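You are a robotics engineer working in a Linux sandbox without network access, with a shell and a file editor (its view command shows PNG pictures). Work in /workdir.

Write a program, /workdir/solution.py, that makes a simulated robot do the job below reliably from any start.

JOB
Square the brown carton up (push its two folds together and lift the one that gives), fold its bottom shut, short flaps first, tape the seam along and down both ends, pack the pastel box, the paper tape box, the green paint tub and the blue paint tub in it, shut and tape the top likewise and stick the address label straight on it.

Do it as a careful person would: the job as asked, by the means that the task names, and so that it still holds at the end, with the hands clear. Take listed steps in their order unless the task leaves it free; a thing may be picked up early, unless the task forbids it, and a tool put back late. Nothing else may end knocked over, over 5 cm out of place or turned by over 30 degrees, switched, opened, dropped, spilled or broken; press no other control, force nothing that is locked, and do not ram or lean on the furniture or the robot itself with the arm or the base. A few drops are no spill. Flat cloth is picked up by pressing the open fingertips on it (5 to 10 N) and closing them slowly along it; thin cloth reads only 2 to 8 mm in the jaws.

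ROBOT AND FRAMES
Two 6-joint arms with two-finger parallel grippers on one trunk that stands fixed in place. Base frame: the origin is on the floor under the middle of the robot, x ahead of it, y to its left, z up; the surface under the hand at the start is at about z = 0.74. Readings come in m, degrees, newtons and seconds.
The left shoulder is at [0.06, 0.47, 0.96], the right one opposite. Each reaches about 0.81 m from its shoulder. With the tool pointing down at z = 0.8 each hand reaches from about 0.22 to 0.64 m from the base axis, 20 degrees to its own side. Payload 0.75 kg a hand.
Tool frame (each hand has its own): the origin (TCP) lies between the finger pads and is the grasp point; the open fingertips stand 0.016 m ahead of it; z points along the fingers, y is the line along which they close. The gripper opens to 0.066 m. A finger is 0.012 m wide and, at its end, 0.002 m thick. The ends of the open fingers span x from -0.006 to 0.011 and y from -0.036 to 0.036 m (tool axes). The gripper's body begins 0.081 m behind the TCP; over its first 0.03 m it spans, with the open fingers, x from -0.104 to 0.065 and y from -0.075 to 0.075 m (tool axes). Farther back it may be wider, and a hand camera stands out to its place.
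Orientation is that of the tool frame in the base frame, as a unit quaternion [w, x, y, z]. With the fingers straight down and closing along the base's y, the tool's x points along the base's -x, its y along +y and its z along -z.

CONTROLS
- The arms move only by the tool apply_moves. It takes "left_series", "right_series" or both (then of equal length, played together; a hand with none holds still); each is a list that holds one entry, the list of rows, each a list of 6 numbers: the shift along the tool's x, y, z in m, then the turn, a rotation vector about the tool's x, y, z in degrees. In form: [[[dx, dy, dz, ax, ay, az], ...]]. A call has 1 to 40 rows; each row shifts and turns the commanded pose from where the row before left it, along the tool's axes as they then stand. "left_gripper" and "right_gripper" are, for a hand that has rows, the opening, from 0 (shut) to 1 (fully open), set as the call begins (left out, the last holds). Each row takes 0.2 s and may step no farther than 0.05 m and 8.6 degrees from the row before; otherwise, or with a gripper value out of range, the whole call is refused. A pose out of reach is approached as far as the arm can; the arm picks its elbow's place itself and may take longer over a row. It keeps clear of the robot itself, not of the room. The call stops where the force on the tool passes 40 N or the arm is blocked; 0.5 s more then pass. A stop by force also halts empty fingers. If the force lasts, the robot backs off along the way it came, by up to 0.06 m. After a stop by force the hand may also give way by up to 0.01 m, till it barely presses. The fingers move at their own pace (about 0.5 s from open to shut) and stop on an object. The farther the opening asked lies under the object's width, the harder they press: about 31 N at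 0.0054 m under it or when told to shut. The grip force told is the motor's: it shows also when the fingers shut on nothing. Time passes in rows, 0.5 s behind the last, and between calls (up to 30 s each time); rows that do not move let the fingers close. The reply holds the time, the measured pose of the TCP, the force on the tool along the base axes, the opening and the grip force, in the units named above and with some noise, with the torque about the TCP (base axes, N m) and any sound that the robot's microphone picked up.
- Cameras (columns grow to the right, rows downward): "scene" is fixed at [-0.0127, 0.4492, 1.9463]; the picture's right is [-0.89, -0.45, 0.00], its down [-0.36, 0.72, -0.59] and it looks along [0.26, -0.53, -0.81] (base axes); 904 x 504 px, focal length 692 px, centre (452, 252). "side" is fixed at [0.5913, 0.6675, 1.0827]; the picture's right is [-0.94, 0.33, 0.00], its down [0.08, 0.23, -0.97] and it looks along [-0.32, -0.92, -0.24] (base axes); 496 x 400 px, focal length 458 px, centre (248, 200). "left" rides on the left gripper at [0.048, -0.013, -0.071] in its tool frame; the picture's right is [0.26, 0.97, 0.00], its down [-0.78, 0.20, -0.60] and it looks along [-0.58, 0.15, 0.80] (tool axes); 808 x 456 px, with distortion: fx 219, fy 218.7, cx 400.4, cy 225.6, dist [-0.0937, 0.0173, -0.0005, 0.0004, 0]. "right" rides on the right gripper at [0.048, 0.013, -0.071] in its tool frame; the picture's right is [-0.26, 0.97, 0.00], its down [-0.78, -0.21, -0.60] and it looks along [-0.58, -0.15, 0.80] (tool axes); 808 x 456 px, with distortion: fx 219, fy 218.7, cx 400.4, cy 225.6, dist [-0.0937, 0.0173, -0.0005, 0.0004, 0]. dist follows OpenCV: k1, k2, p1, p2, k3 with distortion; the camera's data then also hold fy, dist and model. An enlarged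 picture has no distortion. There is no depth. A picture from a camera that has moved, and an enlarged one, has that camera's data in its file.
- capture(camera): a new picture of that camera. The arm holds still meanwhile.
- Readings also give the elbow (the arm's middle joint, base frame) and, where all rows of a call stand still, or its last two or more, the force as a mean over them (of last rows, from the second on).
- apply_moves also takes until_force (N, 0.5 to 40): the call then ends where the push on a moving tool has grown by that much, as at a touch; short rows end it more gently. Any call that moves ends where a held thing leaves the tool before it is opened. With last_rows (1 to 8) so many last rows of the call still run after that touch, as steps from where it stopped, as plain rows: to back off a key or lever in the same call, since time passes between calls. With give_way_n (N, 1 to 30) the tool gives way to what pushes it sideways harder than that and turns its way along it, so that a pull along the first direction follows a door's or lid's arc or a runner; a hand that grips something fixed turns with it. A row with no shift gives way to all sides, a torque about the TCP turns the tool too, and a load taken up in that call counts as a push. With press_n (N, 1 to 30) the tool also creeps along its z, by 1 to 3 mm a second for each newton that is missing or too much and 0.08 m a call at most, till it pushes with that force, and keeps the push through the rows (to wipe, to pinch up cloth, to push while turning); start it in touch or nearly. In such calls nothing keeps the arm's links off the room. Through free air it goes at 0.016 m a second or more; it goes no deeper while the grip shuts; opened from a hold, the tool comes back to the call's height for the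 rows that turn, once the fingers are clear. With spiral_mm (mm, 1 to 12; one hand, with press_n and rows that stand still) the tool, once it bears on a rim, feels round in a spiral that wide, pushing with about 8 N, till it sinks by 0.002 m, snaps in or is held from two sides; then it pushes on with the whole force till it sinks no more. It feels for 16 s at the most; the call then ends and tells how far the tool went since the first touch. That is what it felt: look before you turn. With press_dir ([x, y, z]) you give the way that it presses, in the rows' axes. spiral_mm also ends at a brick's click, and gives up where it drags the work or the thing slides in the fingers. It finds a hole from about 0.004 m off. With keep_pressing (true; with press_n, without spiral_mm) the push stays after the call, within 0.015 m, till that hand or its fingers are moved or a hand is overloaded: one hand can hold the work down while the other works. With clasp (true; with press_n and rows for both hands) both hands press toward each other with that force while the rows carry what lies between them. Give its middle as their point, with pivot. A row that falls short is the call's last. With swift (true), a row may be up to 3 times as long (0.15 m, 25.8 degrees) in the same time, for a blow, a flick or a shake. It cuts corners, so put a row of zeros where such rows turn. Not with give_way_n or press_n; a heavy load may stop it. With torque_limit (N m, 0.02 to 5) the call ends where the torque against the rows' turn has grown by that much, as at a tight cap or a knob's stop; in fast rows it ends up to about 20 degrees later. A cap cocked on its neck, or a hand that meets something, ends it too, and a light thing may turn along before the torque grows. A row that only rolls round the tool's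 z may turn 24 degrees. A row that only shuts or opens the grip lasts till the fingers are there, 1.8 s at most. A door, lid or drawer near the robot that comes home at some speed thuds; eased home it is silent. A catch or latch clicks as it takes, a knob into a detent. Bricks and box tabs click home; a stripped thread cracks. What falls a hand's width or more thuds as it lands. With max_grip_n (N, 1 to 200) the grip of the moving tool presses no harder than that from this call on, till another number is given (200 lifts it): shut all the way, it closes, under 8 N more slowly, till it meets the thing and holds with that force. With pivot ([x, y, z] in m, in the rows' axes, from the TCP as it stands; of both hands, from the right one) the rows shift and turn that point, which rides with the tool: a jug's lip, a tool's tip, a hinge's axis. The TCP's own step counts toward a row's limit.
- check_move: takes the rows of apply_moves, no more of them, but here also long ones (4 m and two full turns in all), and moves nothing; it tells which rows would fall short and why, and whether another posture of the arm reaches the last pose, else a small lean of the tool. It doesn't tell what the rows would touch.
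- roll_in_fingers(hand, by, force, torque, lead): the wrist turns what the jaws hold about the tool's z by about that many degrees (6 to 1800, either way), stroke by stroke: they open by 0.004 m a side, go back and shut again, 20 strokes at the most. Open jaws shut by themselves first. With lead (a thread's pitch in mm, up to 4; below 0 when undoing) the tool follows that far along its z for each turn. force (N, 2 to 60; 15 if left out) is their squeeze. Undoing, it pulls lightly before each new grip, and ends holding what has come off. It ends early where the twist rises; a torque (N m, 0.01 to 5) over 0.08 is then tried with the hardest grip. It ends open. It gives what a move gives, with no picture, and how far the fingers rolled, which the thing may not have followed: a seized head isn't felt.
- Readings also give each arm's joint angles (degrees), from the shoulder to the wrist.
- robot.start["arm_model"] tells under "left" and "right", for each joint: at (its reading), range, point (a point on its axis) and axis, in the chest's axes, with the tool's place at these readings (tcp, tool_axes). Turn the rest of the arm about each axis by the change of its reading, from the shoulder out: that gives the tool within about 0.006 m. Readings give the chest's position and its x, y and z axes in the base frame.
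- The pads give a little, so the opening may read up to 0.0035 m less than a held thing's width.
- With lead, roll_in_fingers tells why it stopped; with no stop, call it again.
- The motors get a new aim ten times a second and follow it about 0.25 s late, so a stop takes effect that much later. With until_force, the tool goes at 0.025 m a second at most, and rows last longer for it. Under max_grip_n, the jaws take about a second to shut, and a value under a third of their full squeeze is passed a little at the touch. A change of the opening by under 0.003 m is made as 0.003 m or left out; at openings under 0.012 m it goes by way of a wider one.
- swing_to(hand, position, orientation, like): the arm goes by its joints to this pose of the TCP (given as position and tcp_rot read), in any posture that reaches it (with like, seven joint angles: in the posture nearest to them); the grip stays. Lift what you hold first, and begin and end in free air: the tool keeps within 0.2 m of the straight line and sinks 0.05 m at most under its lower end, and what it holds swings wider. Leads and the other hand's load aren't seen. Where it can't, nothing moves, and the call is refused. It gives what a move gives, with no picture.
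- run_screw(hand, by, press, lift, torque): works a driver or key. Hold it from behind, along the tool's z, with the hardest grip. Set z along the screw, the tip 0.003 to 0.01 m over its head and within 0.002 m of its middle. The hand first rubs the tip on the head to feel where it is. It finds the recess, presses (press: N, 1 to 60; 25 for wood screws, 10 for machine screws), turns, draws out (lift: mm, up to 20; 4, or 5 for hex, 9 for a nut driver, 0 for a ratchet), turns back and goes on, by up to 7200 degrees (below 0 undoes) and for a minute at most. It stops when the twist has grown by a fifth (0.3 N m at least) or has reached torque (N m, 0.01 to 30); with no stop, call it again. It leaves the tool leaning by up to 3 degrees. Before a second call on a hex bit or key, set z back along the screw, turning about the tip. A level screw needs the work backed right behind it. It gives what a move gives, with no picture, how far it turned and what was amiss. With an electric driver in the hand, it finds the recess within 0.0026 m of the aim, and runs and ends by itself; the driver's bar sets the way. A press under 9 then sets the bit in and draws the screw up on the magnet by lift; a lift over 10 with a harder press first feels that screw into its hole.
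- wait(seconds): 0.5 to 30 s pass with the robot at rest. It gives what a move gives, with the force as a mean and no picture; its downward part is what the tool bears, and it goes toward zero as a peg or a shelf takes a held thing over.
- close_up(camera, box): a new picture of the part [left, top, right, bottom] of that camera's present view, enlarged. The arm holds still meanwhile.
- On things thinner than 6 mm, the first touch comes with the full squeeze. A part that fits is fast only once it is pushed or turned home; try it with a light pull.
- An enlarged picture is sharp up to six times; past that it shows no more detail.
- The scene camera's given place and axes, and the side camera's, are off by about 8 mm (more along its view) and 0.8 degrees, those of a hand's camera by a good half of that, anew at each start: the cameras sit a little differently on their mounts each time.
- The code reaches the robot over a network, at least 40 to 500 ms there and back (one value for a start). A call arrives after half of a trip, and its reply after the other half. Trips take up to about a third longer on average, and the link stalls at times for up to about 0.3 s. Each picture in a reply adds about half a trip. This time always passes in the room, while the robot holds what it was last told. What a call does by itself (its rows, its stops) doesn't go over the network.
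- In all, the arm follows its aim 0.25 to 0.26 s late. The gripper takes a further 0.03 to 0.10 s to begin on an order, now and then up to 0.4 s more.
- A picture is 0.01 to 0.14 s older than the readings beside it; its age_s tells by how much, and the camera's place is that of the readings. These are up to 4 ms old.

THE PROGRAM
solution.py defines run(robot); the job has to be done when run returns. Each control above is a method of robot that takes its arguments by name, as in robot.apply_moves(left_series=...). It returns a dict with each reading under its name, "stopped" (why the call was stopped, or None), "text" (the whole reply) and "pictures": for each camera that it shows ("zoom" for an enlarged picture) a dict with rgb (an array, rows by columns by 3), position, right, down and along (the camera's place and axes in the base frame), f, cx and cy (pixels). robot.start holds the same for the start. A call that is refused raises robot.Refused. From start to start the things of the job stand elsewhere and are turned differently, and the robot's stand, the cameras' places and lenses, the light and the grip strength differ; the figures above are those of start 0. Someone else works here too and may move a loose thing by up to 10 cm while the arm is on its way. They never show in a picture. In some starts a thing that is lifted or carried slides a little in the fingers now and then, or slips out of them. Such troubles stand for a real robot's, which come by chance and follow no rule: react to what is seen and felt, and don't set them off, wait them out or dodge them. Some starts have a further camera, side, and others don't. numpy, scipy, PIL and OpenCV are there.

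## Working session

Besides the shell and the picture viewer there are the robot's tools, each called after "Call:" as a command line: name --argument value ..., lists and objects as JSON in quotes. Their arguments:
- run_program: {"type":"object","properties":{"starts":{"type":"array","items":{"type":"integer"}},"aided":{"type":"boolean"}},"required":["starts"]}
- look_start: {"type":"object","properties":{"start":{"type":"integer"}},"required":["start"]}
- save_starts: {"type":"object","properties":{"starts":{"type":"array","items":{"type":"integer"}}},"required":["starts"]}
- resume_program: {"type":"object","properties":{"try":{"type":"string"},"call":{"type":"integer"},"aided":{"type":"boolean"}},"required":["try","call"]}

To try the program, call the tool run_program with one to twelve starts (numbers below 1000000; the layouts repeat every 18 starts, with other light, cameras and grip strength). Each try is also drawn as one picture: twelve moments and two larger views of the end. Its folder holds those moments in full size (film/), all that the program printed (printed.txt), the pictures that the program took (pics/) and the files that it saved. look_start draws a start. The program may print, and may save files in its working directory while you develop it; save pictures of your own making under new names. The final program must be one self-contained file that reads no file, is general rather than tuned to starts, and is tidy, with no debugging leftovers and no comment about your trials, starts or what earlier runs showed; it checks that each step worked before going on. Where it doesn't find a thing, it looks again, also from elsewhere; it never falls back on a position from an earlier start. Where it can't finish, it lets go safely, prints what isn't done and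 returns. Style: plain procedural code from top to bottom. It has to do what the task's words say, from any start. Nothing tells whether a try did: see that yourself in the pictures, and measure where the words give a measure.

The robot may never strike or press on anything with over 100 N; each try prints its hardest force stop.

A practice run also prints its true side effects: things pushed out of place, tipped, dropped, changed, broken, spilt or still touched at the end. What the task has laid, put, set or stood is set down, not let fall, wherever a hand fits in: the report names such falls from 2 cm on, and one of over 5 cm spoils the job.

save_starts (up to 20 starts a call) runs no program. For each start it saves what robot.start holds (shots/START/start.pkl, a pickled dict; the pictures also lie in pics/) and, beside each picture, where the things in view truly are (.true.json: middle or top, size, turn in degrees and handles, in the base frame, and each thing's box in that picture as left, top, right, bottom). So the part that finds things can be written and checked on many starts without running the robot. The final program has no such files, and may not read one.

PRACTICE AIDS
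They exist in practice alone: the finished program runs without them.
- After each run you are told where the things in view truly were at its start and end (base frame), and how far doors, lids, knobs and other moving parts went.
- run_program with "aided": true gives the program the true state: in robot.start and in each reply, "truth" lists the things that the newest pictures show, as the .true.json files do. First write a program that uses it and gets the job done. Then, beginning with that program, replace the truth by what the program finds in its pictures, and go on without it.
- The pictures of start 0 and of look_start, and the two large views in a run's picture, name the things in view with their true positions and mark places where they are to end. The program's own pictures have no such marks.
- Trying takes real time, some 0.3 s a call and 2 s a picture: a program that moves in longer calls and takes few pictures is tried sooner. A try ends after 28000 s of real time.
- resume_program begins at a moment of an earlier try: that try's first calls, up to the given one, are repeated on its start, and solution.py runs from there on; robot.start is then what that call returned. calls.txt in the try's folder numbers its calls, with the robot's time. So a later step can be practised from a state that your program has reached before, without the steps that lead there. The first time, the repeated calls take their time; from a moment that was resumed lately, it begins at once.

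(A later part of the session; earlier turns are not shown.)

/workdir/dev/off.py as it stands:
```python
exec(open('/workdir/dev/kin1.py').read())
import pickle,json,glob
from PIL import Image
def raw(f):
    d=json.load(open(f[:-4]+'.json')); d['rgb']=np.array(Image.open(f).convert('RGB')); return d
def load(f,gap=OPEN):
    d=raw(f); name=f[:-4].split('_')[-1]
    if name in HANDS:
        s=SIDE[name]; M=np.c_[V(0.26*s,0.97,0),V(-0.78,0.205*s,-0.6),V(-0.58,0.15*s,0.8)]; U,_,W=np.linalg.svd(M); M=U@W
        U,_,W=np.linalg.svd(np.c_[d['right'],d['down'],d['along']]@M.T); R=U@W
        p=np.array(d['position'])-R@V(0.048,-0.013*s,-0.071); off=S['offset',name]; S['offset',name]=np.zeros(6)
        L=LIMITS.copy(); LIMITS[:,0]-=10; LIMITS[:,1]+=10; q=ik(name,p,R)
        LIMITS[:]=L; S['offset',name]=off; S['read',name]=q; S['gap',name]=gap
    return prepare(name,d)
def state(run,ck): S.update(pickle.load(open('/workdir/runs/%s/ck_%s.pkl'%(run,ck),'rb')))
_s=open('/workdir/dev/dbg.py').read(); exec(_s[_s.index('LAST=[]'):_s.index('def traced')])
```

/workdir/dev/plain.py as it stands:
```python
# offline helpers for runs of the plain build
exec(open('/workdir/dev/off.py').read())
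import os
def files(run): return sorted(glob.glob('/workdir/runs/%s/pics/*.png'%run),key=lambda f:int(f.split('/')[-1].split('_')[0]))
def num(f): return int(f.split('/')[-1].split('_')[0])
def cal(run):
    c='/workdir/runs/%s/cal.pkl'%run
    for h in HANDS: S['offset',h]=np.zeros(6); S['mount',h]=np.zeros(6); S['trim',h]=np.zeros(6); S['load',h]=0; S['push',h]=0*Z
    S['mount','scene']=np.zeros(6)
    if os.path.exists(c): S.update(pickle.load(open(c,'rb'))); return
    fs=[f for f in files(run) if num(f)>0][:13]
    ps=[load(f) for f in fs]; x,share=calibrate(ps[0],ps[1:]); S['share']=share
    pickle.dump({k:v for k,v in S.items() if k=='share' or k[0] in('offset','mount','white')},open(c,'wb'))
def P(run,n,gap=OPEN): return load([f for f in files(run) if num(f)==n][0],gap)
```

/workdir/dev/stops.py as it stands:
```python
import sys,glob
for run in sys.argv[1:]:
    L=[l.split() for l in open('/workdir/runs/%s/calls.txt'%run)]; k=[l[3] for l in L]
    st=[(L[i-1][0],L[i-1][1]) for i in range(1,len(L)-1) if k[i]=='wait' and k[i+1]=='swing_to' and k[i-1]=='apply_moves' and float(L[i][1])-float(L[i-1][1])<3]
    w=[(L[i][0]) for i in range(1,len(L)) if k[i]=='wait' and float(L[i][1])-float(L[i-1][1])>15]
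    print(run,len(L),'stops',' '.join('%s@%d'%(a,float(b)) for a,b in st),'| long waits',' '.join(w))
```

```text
truly, at the start (base frame, m): brown carton middle [0.368, -0.282, 0.742], turned -90.0 degrees; pastel box middle [0.387, -0.044, 0.75], turned 12.0 degrees; brown carton inside top [0.324, -0.281, 0.813], turned -90.0 degrees; paper tape box middle [0.386, 0.098, 0.755], turned -176.0 degrees; green paint tub middle [0.268, -0.007, 0.76], turned -143.0 degrees; blue paint tub middle [0.279, 0.07, 0.76], turned 83.0 degrees; address label middle [0.504, 0.0, 0.815], turned -90.0 degrees; green brush pen cap middle [0.267, 0.19, 0.768], turned -90.0 degrees; orange brush pen cap middle [0.267, 0.23, 0.768], turned -90.0 degrees; brown carton back bottom flap middle [0.282, -0.421, 0.751], turned to 0.0 degrees (shut 90.0, open 0.0); brown carton back wall middle [0.368, -0.421, 0.751], turned to 178.0 degrees (shut 90.0, open 0.0); brown carton front bottom flap middle [0.282, -0.281, 0.742], turned to 0.0 degrees (shut 90.0, open 0.0); brown carton left bottom flap middle [0.286, -0.251, 0.748], turned to 0.0 degrees (shut 90.0, open 0.0); label feeder middle [0.542, 0.0, 0.777], turned -90.0 degrees; brown carton left wall middle [0.369, -0.251, 0.748], turned to 2.0 degrees (shut 90.0, open 0.0); pink brush pen cap middle [0.267, 0.27, 0.768], turned -90.0 degrees
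truly, at the end (base frame, m): brown carton middle [0.308, -0.196, 0.793], turned 151.0 degrees; pastel box middle [0.402, -0.147, 0.757], turned 60.0 degrees; brown carton inside top [0.343, -0.134, 0.748], turned 151.0 degrees; paper tape box middle [0.346, -0.117, 0.759], turned 61.0 degrees; green paint tub middle [0.355, -0.097, 0.794], turned 164.0 degrees; blue paint tub middle [0.333, -0.136, 0.794], turned 25.0 degrees; address label middle [0.354, -0.105, 0.845], turned -120.0 degrees; red brush pen cap middle [0.267, 0.35, 0.768], turned -90.0 degrees; purple brush pen cap middle [0.267, 0.39, 0.768], turned -90.0 degrees; blue brush pen cap middle [0.267, 0.31, 0.768], turned -90.0 degrees; brown carton front top flap middle [0.326, -0.165, 0.843], turned to 90.4 degrees (shut 90.0, open 0.0); pink brush pen cap middle [0.267, 0.27, 0.768], turned -90.0 degrees; pen deck middle [0.357, 0.31, 0.756], turned -90.0 degrees; brown carton left top flap middle [0.398, -0.166, 0.834], turned to 99.1 degrees (shut 90.0, open 0.0); cap board middle [0.267, 0.31, 0.751], turned -90.0 degrees; orange brush pen cap middle [0.267, 0.23, 0.768], turned -90.0 degrees
truly, parts that move: brown carton back bottom flap turns from 90 (shut) to 0 (open) degrees: 0 at the start, 0 to 90.5 on the way, 90 at the end; brown carton back wall turns from 90 (shut) to 0 (open) degrees: 178 at the start, 48.2 to 178 on the way, 92.7 at the end; brown carton front bottom flap turns from 90 (shut) to 0 (open) degrees: 0 at the start, -0.5 to 90.5 on the way, 90 at the end; brown carton left bottom flap turns from 90 (shut) to 0 (open) degrees: 0 at the start, 0 to 168.8 on the way, 89.7 at the end; brown carton left wall turns from 90 (shut) to 0 (open) degrees: 2 at the start, 2 to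 131.8 on the way, 87.3 at the end; brown carton back top flap turns from 90 (shut) to 0 (open) degrees: 0 at the start, -80.1 to 90.6 on the way, 90.6 at the end; brown carton left top flap turns from 90 (shut) to 0 (open) degrees: 0 at the start, 0 to 165.6 on the way, 99.1 at the end; brown carton front top flap turns from 90 (shut) to 0 (open) degrees: 0 at the start, -80.4 to 90.6 on the way, 90.4 at the end

start 181: the program ran to its end; ended at 1950 s after 767 calls; force stops 0; side effects: none; picture: runs/107_start181/film.png
truly, at the start (base frame, m): brown carton middle [0.293, -0.127, 0.742], turned -77.0 degrees; pastel box middle [0.24, 0.058, 0.75], turned -165.0 degrees; brown carton inside top [0.249, -0.137, 0.813], turned -77.0 degrees; paper tape box middle [0.33, 0.217, 0.755], turned 84.0 degrees; green paint tub middle [0.213, 0.155, 0.76], turned 11.0 degrees; blue paint tub middle [0.399, 0.085, 0.76], turned 95.0 degrees; address label middle [0.492, 0.073, 0.815], turned -83.0 degrees; brown carton back top flap middle [0.408, -0.244, 0.751], turned to 0.0 degrees (shut 90.0, open 0.0); brown carton front top flap middle [0.377, -0.108, 0.742], turned to 0.0 degrees (shut 90.0, open 0.0); brown carton back wall middle [0.324, -0.264, 0.751], turned to 178.0 degrees (shut 90.0, open 0.0); brown carton left top flap middle [0.366, -0.079, 0.748], turned to 0.0 degrees (shut 90.0, open 0.0); brown carton left wall middle [0.286, -0.098, 0.748], turned to 2.0 degrees (shut 90.0, open 0.0); brown carton back bottom flap middle [0.24, -0.283, 0.751], turned to 0.0 degrees (shut 90.0, open 0.0); brown carton front bottom flap middle [0.209, -0.146, 0.742], turned to 0.0 degrees (shut 90.0, open 0.0); brown carton left bottom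 flap middle [0.206, -0.116, 0.748], turned to 0.0 degrees (shut 90.0, open 0.0); blue tape gun middle [0.374, -0.47, 0.769], turned 23.0 degrees
truly, at the end (base frame, m): brown carton middle [0.312, -0.198, 0.793], turned 152.0 degrees; pastel box middle [0.4, -0.145, 0.757], turned -115.0 degrees; brown carton inside top [0.346, -0.135, 0.748], turned 152.0 degrees; paper tape box middle [0.348, -0.115, 0.759], turned 62.0 degrees; green paint tub middle [0.359, -0.095, 0.794], turned -11.0 degrees; blue paint tub middle [0.336, -0.139, 0.794], turned -4.0 degrees; address label middle [0.358, -0.1, 0.845], turned -116.0 degrees; brown carton front top flap middle [0.329, -0.166, 0.843], turned to 90.4 degrees (shut 90.0, open 0.0); green brush pen cap middle [0.217, 0.34, 0.768], turned -90.0 degrees; orange brush pen cap middle [0.217, 0.38, 0.768], turned -90.0 degrees; pink brush pen cap middle [0.217, 0.42, 0.768], turned -90.0 degrees; pillar knob middle [0.422, 0.35, 0.765], turned -90.0 degrees; brown carton left top flap middle [0.401, -0.166, 0.834], turned to 98.7 degrees (shut 90.0, open 0.0); pillar knob middle [0.422, 0.41, 0.765], turned -90.0 degrees; pen deck middle [0.307, 0.46, 0.756], turned -90.0 degrees; blue brush pen cap middle [0.217, 0.46, 0.768], turned -90.0 degrees
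truly, parts that move: brown carton back top flap turns from 90 (shut) to 0 (open) degrees: 0 at the start, -80.7 to 90.6 on the way, 90.5 at the end; brown carton front top flap turns from 90 (shut) to 0 (open) degrees: 0 at the start, -81 to 90.6 on the way, 90.4 at the end; brown carton back wall turns from 90 (shut) to 0 (open) degrees: 178 at the start, 48.5 to 178 on the way, 92.8 at the end; brown carton left top flap turns from 90 (shut) to 0 (open) degrees: 0 at the start, 0 to 166.6 on the way, 98.7 at the end; brown carton left wall turns from 90 (shut) to 0 (open) degrees: 2 at the start, 2 to 131.5 on the way, 87.2 at the end; brown carton back bottom flap turns from 90 (shut) to 0 (open) degrees: 0 at the start, 0 to 90.5 on the way, 90 at the end; brown carton front bottom flap turns from 90 (shut) to 0 (open) degrees: 0 at the start, -0.4 to 90.6 on the way, 89.9 at the end; brown carton left bottom flap turns from 90 (shut) to 0 (open) degrees: 0 at the start, 0 to 165.8 on the way, 89.7 at the end

start 182: the program ran to its end; ended at 1858 s after 626 calls; force stops 0; side effects: none; picture: runs/107_start182/film.png
truly, at the start (base frame, m): brown carton middle [0.47, -0.119, 0.742], turned -89.0 degrees; pastel box middle [0.483, 0.031, 0.75], turned -7.0 degrees; brown carton inside top [0.425, -0.12, 0.813], turned -89.0 degrees; paper tape box middle [0.33, 0.202, 0.755], turned -151.0 degrees; green paint tub middle [0.322, 0.088, 0.76], turned -79.0 degrees; blue paint tub middle [0.501, 0.202, 0.76], turned 74.0 degrees; address label middle [0.595, 0.096, 0.815], turned -61.0 degrees; brown carton left bottom flap middle [0.387, -0.09, 0.748], turned to 0.0 degrees (shut 90.0, open 0.0); brown carton front bottom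 flap middle [0.383, -0.12, 0.742], turned to 0.0 degrees (shut 90.0, open 0.0); brown carton back bottom flap middle [0.385, -0.26, 0.751], turned to 0.0 degrees (shut 90.0, open 0.0); brown carton left wall middle [0.469, -0.089, 0.748], turned to 2.0 degrees (shut 90.0, open 0.0); brown carton back wall middle [0.472, -0.259, 0.751], turned to 178.0 degrees (shut 90.0, open 0.0); green brush pen cap middle [0.317, 0.34, 0.768], turned -90.0 degrees; brown carton left top flap middle [0.551, -0.088, 0.748], turned to 0.0 degrees (shut 90.0, open 0.0); brown carton front top flap middle [0.556, -0.118, 0.742], turned to 0.0 degrees (shut 90.0, open 0.0); orange brush pen cap middle [0.317, 0.38, 0.768], turned -90.0 degrees
truly, at the end (base frame, m): brown carton middle [0.312, -0.187, 0.793], turned 151.0 degrees; pastel box middle [0.401, -0.138, 0.757], turned -119.0 degrees; paper tape box middle [0.349, -0.107, 0.759], turned 61.0 degrees; green paint tub middle [0.361, -0.084, 0.794], turned -142.0 degrees; blue paint tub middle [0.338, -0.126, 0.794], turned -14.0 degrees; address label middle [0.362, -0.093, 0.845], turned -119.0 degrees; green brush pen cap middle [0.317, 0.34, 0.768], turned -90.0 degrees; orange brush pen cap middle [0.317, 0.38, 0.768], turned -90.0 degrees; pink brush pen cap middle [0.317, 0.42, 0.768], turned -90.0 degrees; brown carton front top flap middle [0.329, -0.156, 0.843], turned to 90.3 degrees (shut 90.0, open 0.0); blue brush pen cap middle [0.317, 0.46, 0.768], turned -90.0 degrees; red brush pen cap middle [0.317, 0.5, 0.768], turned -90.0 degrees; brown carton left top flap middle [0.401, -0.156, 0.835], turned to 96.5 degrees (shut 90.0, open 0.0); cap board middle [0.317, 0.46, 0.751], turned -90.0 degrees; pen deck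 middle [0.407, 0.46, 0.756], turned -90.0 degrees; purple brush pen cap middle [0.317, 0.54, 0.768], turned -90.0 degrees
truly, parts that move: brown carton left bottom flap turns from 90 (shut) to 0 (open) degrees: 0 at the start, 0 to 164.3 on the way, 89.7 at the end; brown carton front bottom flap turns from 90 (shut) to 0 (open) degrees: 0 at the start, -0.2 to 90.6 on the way, 90 at the end; brown carton back bottom flap turns from 90 (shut) to 0 (open) degrees: 0 at the start, 0 to 90.5 on the way, 90 at the end; brown carton left wall turns from 90 (shut) to 0 (open) degrees: 2 at the start, 2 to 133.4 on the way, 87.3 at the end; brown carton back wall turns from 90 (shut) to 0 (open) degrees: 178 at the start, 46.6 to 178 on the way, 92.7 at the end; brown carton left top flap turns from 90 (shut) to 0 (open) degrees: 0 at the start, 0 to 163.3 on the way, 96.5 at the end; brown carton front top flap turns from 90 (shut) to 0 (open) degrees: 0 at the start, -80 to 90.5 on the way, 90.3 at the end; brown carton back top flap turns from 90 (shut) to 0 (open) degrees: 0 at the start, -83 to 90.5 on the way, 90.5 at the end

start 183: the program ran to its end; ended at 1715 s after 669 calls; force stops 0; side effects: none; picture: runs/107_start183/film.png
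truly, at the start (base frame, m): brown carton middle [0.339, -0.139, 0.742], turned -68.0 degrees; pastel box middle [0.381, 0.078, 0.75], turned -14.0 degrees; brown carton inside top [0.298, -0.156, 0.813], turned -68.0 degrees; paper tape box middle [0.41, 0.193, 0.755], turned -52.0 degrees; green paint tub middle [0.268, 0.078, 0.76], turned -71.0 degrees; blue paint tub middle [0.26, 0.147, 0.76], turned 3.0 degrees; address label middle [0.533, 0.21, 0.815], turned -113.0 degrees; brown carton left wall middle [0.328, -0.111, 0.748], turned to 2.0 degrees (shut 90.0, open 0.0); brown carton left bottom flap middle [0.252, -0.142, 0.748], turned to 0.0 degrees (shut 90.0, open 0.0); brown carton left top flap middle [0.404, -0.079, 0.748], turned to 0.0 degrees (shut 90.0, open 0.0); brown carton front bottom flap middle [0.259, -0.171, 0.742], turned to 0.0 degrees (shut 90.0, open 0.0); brown carton front top flap middle [0.419, -0.106, 0.742], turned to 0.0 degrees (shut 90.0, open 0.0); brown carton back wall middle [0.392, -0.268, 0.751], turned to 178.0 degrees (shut 90.0, open 0.0); green brush pen cap middle [0.267, 0.34, 0.768], turned -90.0 degrees; brown carton back bottom flap middle [0.313, -0.301, 0.751], turned to 0.0 degrees (shut 90.0, open 0.0); label feeder middle [0.568, 0.195, 0.777], turned -113.0 degrees
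truly, at the end (base frame, m): brown carton middle [0.316, -0.193, 0.792], turned 151.0 degrees; pastel box middle [0.411, -0.142, 0.757], turned -117.0 degrees; brown carton inside top [0.351, -0.13, 0.748], turned 151.0 degrees; paper tape box middle [0.353, -0.111, 0.759], turned -120.0 degrees; green paint tub middle [0.364, -0.092, 0.794], turned -128.0 degrees; blue paint tub middle [0.343, -0.132, 0.794], turned -57.0 degrees; address label middle [0.371, -0.103, 0.845], turned -120.0 degrees; green brush pen cap middle [0.267, 0.34, 0.768], turned -90.0 degrees; orange brush pen cap middle [0.267, 0.38, 0.768], turned -90.0 degrees; pink brush pen cap middle [0.267, 0.42, 0.768], turned -90.0 degrees; brown carton front top flap middle [0.333, -0.161, 0.843], turned to 90.3 degrees (shut 90.0, open 0.0); blue brush pen cap middle [0.267, 0.46, 0.768], turned -90.0 degrees; brown carton left top flap middle [0.405, -0.162, 0.836], turned to 95.2 degrees (shut 90.0, open 0.0); pen deck middle [0.357, 0.46, 0.756], turned -90.0 degrees; red brush pen cap middle [0.267, 0.5, 0.768], turned -90.0 degrees; cap board middle [0.267, 0.46, 0.751], turned -90.0 degrees
truly, parts that move: brown carton left wall turns from 90 (shut) to 0 (open) degrees: 2 at the start, 2 to 132.6 on the way, 87.2 at the end; brown carton left bottom flap turns from 90 (shut) to 0 (open) degrees: 0 at the start, 0 to 163.4 on the way, 89.7 at the end; brown carton left top flap turns from 90 (shut) to 0 (open) degrees: 0 at the start, 0 to 171.1 on the way, 95.2 at the end; brown carton front bottom flap turns from 90 (shut) to 0 (open) degrees: 0 at the start, -0.2 to 90.6 on the way, 90 at the end; brown carton front top flap turns from 90 (shut) to 0 (open) degrees: 0 at the start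, -81.1 to 90.5 on the way, 90.3 at the end; brown carton back wall turns from 90 (shut) to 0 (open) degrees: 178 at the start, 47.4 to 178 on the way, 92.8 at the end; brown carton back bottom flap turns from 90 (shut) to 0 (open) degrees: 0 at the start, 0 to 90.5 on the way, 90 at the end; brown carton back top flap turns from 90 (shut) to 0 (open) degrees: 0 at the start, -81 to 90.6 on the way, 90.5 at the end

start 184: the program ran to its end; ended at 1586 s after 637 calls; force stops 0; side effects: none; picture: runs/107_start184/film.png
truly, at the start (base frame, m): brown carton middle [0.387, -0.195, 0.742], turned -90.0 degrees; pastel box middle [0.363, 0.002, 0.75], turned 70.0 degrees; brown carton inside top [0.342, -0.195, 0.813], turned -90.0 degrees; paper tape box middle [0.394, 0.113, 0.755], turned -175.0 degrees; green paint tub middle [0.282, -0.015, 0.76], turned -80.0 degrees; blue paint tub middle [0.274, 0.162, 0.76], turned 40.0 degrees; address label middle [0.52, 0.045, 0.815], turned -90.0 degrees; brown carton back top flap middle [0.473, -0.335, 0.751], turned to 0.0 degrees (shut 90.0, open 0.0); brown carton back wall middle [0.387, -0.335, 0.751], turned to 178.0 degrees (shut 90.0, open 0.0); green brush pen cap middle [0.267, 0.24, 0.768], turned -90.0 degrees; label feeder middle [0.558, 0.045, 0.777], turned -90.0 degrees; brown carton back bottom flap middle [0.301, -0.335, 0.751], turned to 0.0 degrees (shut 90.0, open 0.0); brown carton right bottom flap middle [0.304, -0.365, 0.744], turned to -0.0 degrees (shut 90.0, open 0.0); pillar knob middle [0.472, 0.25, 0.765], turned -90.0 degrees; orange brush pen cap middle [0.267, 0.28, 0.768], turned -90.0 degrees; brown carton front top flap middle [0.473, -0.195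, 0.742], turned to 0.0 degrees (shut 90.0, open 0.0)
truly, at the end (base frame, m): brown carton middle [0.31, -0.199, 0.792], turned 151.0 degrees; pastel box middle [0.402, -0.15, 0.757], turned 61.0 degrees; brown carton inside top [0.344, -0.136, 0.748], turned 151.0 degrees; paper tape box middle [0.345, -0.119, 0.759], turned 60.0 degrees; green paint tub middle [0.358, -0.098, 0.794], turned -133.0 degrees; blue paint tub middle [0.338, -0.137, 0.794], turned -21.0 degrees; address label middle [0.364, -0.11, 0.845], turned -119.0 degrees; blue brush pen cap middle [0.267, 0.36, 0.768], turned -90.0 degrees; brown carton front top flap middle [0.327, -0.167, 0.843], turned to 90.4 degrees (shut 90.0, open 0.0); red brush pen cap middle [0.267, 0.4, 0.768], turned -90.0 degrees; pink brush pen cap middle [0.267, 0.32, 0.768], turned -90.0 degrees; purple brush pen cap middle [0.267, 0.44, 0.768], turned -90.0 degrees; orange brush pen cap middle [0.267, 0.28, 0.768], turned -90.0 degrees; pen deck middle [0.357, 0.36, 0.756], turned -90.0 degrees; brown carton left top flap middle [0.399, -0.168, 0.834], turned to 98.8 degrees (shut 90.0, open 0.0); green brush pen cap middle [0.267, 0.24, 0.768], turned -90.0 degrees
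truly, parts that move: brown carton back top flap turns from 90 (shut) to 0 (open) degrees: 0 at the start, -80.8 to 90.5 on the way, 90.5 at the end; brown carton back wall turns from 90 (shut) to 0 (open) degrees: 178 at the start, 48 to 178 on the way, 92.8 at the end; brown carton back bottom flap turns from 90 (shut) to 0 (open) degrees: 0 at the start, 0 to 90.5 on the way, 90 at the end; brown carton right bottom flap turns from 90 (shut) to 0 (open) degrees: -0 at the start, -0 to 161.8 on the way, 93.3 at the end; brown carton front top flap turns from 90 (shut) to 0 (open) degrees: 0 at the start, -80.4 to 90.6 on the way, 90.4 at the end; brown carton left wall turns from 90 (shut) to 0 (open) degrees: 2 at the start, 2 to 132 on the way, 87.2 at the end; brown carton left top flap turns from 90 (shut) to 0 (open) degrees: 0 at the start, 0 to 167.1 on the way, 98.8 at the end; brown carton front bottom flap turns from 90 (shut) to 0 (open) degrees: 0 at the start, -0.3 to 90.6 on the way, 90 at the end

start 188: the program ran to its end; ended at 1761 s after 644 calls; force stops 0; side effects: none; picture: runs/107_start188/film.png
truly, at the start (base frame, m): brown carton middle [0.277, -0.089, 0.742], turned -102.0 degrees; pastel box middle [0.359, 0.074, 0.75], turned -3.0 degrees; brown carton inside top [0.234, -0.08, 0.813], turned -102.0 degrees; paper tape box middle [0.348, 0.205, 0.755], turned -137.0 degrees; green paint tub middle [0.263, 0.09, 0.76], turned 59.0 degrees; blue paint tub middle [0.476, -0.002, 0.76], turned 94.0 degrees; address label middle [0.517, 0.156, 0.815], turned -127.0 degrees; brown carton left top flap middle [0.364, -0.076, 0.748], turned to 0.0 degrees (shut 90.0, open 0.0); brown carton front top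 flap middle [0.362, -0.107, 0.742], turned to 0.0 degrees (shut 90.0, open 0.0); brown carton left wall middle [0.283, -0.06, 0.748], turned to 2.0 degrees (shut 90.0, open 0.0); brown carton back top flap middle [0.334, -0.244, 0.751], turned to 0.0 degrees (shut 90.0, open 0.0); brown carton back wall middle [0.249, -0.226, 0.751], turned to 178.0 degrees (shut 90.0, open 0.0); brown carton left bottom flap middle [0.203, -0.043, 0.748], turned to 0.0 degrees (shut 90.0, open 0.0); brown carton front bottom flap middle [0.193, -0.072, 0.742], turned to 0.0 degrees (shut 90.0, open 0.0); green brush pen cap middle [0.217, 0.34, 0.768], turned -90.0 degrees; brown carton back bottom flap middle [0.164, -0.209, 0.751], turned to 0.0 degrees (shut 90.0, open 0.0)
truly, at the end (base frame, m): brown carton middle [0.308, -0.196, 0.792], turned 151.0 degrees; pastel box middle [0.402, -0.147, 0.757], turned -117.0 degrees; brown carton inside top [0.343, -0.133, 0.748], turned 151.0 degrees; paper tape box middle [0.347, -0.116, 0.759], turned 61.0 degrees; green paint tub middle [0.358, -0.093, 0.794], turned 2.0 degrees; blue paint tub middle [0.335, -0.135, 0.794], turned 24.0 degrees; address label middle [0.357, -0.105, 0.845], turned -119.0 degrees; brown carton front top flap middle [0.326, -0.165, 0.843], turned to 90.3 degrees (shut 90.0, open 0.0); orange brush pen cap middle [0.217, 0.38, 0.768], turned -90.0 degrees; green brush pen cap middle [0.217, 0.34, 0.768], turned -90.0 degrees; pink brush pen cap middle [0.217, 0.42, 0.768], turned -90.0 degrees; brown carton left top flap middle [0.398, -0.166, 0.836], turned to 95.9 degrees (shut 90.0, open 0.0); pillar knob middle [0.422, 0.35, 0.765], turned -90.0 degrees; blue brush pen cap middle [0.217, 0.46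, 0.768], turned -90.0 degrees; pen deck middle [0.307, 0.46, 0.756], turned -90.0 degrees; pillar knob middle [0.422, 0.41, 0.765], turned -90.0 degrees
truly, parts that move: brown carton left top flap turns from 90 (shut) to 0 (open) degrees: 0 at the start, 0 to 163.1 on the way, 95.9 at the end; brown carton front top flap turns from 90 (shut) to 0 (open) degrees: 0 at the start, -80.2 to 90.5 on the way, 90.3 at the end; brown carton left wall turns from 90 (shut) to 0 (open) degrees: 2 at the start, 2 to 133.6 on the way, 87.3 at the end; brown carton back top flap turns from 90 (shut) to 0 (open) degrees: 0 at the start, -80.3 to 90.6 on the way, 90.6 at the end; brown carton back wall turns from 90 (shut) to 0 (open) degrees: 178 at the start, 46.4 to 178 on the way, 92.7 at the end; brown carton left bottom flap turns from 90 (shut) to 0 (open) degrees: 0 at the start, 0 to 162.6 on the way, 89.7 at the end; brown carton front bottom flap turns from 90 (shut) to 0 (open) degrees: 0 at the start, -0.2 to 90.5 on the way, 90 at the end; brown carton back bottom flap turns from 90 (shut) to 0 (open) degrees: 0 at the start, 0 to 90.6 on the way, 90 at the end
```

```bash
cd /workdir; cat runs/107_*/printed.txt | head; python3 dev/stops.py $(ls runs | grep ^107_); rm -f pics/a.png pics/b.png; (python3 -c "
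exec(open('/workdir/dev/plain.py').read())
for r in (174,175,176,177,178,179): cal('107_start%d'%r)" & python3 -c "
exec(open('/workdir/dev/plain.py').read())
for r in (180,181,182,183,184,188): cal('107_start%d'%r)"; wait); python3 dev/chk.py $(ls runs | grep ^107_)
```

```text
107_start174 702 stops 179@407 263@655 268@662 526@1338 530@1343 | long waits 226 227 273 300 422 536 550
107_start175 927 stops 208@501 212@505 217@511 501@1225 614@1507 749@1809 754@1815 | long waits 169 170 222 252 640 759 776
107_start176 761 stops 166@364 210@448 299@702 303@706 308@713 579@1409 584@1416 589@1422 | long waits 261 262 313 342 477 594 608
107_start177 659 stops 242@678 247@685 488@1369 492@1374 497@1381 | long waits 204 205 252 279 393 502 518
107_start178 682 stops 238@691 344@1036 499@1458 505@1468 | long waits 197 198 243 270 394 510 527
107_start179 781 stops 120@294 208@481 294@742 299@749 564@1456 569@1463 574@1469 610@1594 | long waits 258 259 304 332 455 579 596
107_start180 768 stops 299@836 304@844 308@850 312@856 585@1657 590@1665 595@1673 | long waits 259 260 317 347 468 600 617
107_start181 767 stops 341@827 589@1488 594@1495 | long waits 304 305 347 373 487 599 616
107_start182 626 stops 199@593 203@599 208@607 451@1345 455@1351 460@1359 465@1367 | long waits 162 163 213 244 356 470 486
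107_start183 669 stops 225@562 229@566 494@1253 | long waits 187 188 235 262 390 499 516
107_start184 637 stops 206@512 210@516 215@522 468@1164 473@1169 | long waits 166 167 220 251 369 478 494
107_start188 644 stops 196@549 459@1267 463@1273 468@1280 473@1287 | long waits 158 159 202 231 355 478 495
107_start174 tapings [1, 0] B 319,-118,-13,87,81,89 T 340,-127,-28,94,88,85
107_start175 tapings [1, 1, 1, 0] B 333,-123,-17,90,104,86 T 342,-128,-28,94,89,94
107_start176 tapings [1, 0] B 316,-115,-18,90,89,86 T 343,-123,-29,94,87,85
107_start177 tapings [1, 0] B 315,-124,-15,86,86,94 T 340,-127,-29,93,87,85
107_start178 tapings [1, 0] B 313,-120,-17,87,90,96 T 338,-128,-29,93,87,86
107_start179 tapings [1, 0] B 319,-119,-15,88,80,89 T 342,-127,-28,94,92,85
107_start180 tapings [1, 0] B 314,-127,-14,88,104,90 T 334,-137,-30,93,89,87
107_start181 tapings [1, 0] B 310,-120,-16,89,86,89 T 341,-131,-27,93,86,84
107_start182 tapings [1, 0] B 312,-119,-17,89,83,83 T 341,-119,-29,93,85,85
107_start183 tapings [1, 0] B 311,-122,-16,88,87,87 T 343,-127,-29,94,87,86
107_start184 tapings [1, 0] B 315,-124,-16,88,76,78 T 339,-134,-29,94,87,87
107_start188 tapings [1, 0] B 317,-118,-11,88,78,73 T 338,-133,-29,93,86,84
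```

View /workdir/pics/a.png

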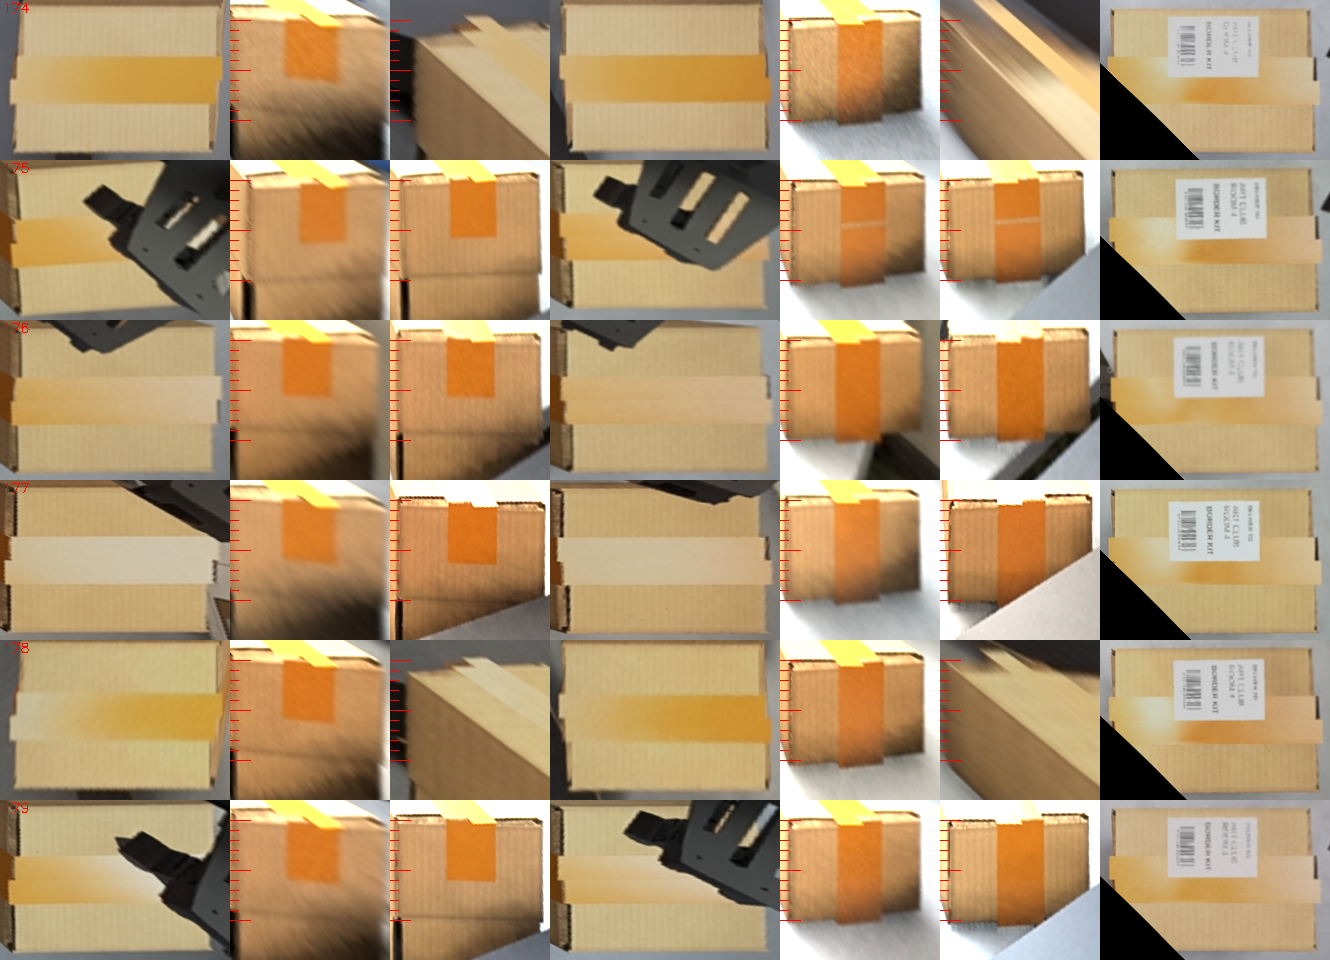

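View /workdir/pics/b.png

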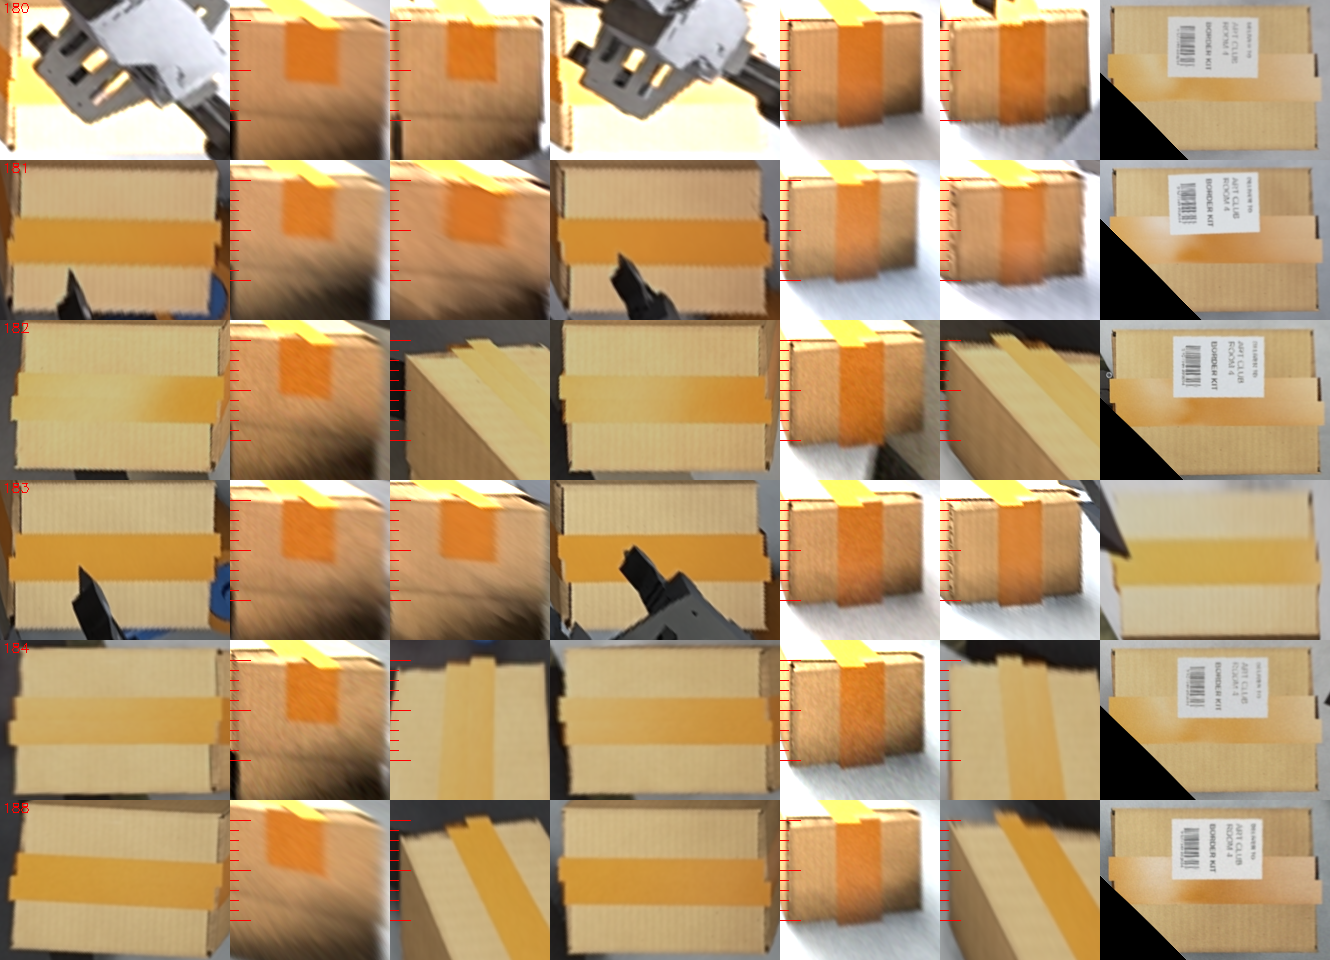

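```bash
cd /workdir; ls; ls -d tries/* 2>/dev/null | tail -20; cat dev/stops.py
```

```text
__pycache__
dev
pics
runs
shots
solution.py
src
src_101
src_104
src_107
start0
import sys,glob
for run in sys.argv[1:]:
    L=[l.split() for l in open('/workdir/runs/%s/calls.txt'%run)]; k=[l[3] for l in L]
    st=[(L[i-1][0],L[i-1][1]) for i in range(1,len(L)-1) if k[i]=='wait' and k[i+1]=='swing_to' and k[i-1]=='apply_moves' and float(L[i][1])-float(L[i-1][1])<3]
    w=[(L[i][0]) for i in range(1,len(L)) if k[i]=='wait' and float(L[i][1])-float(L[i-1][1])>15]
    print(run,len(L),'stops',' '.join('%s@%d'%(a,float(b)) for a,b in st),'| long waits',' '.join(w))
```

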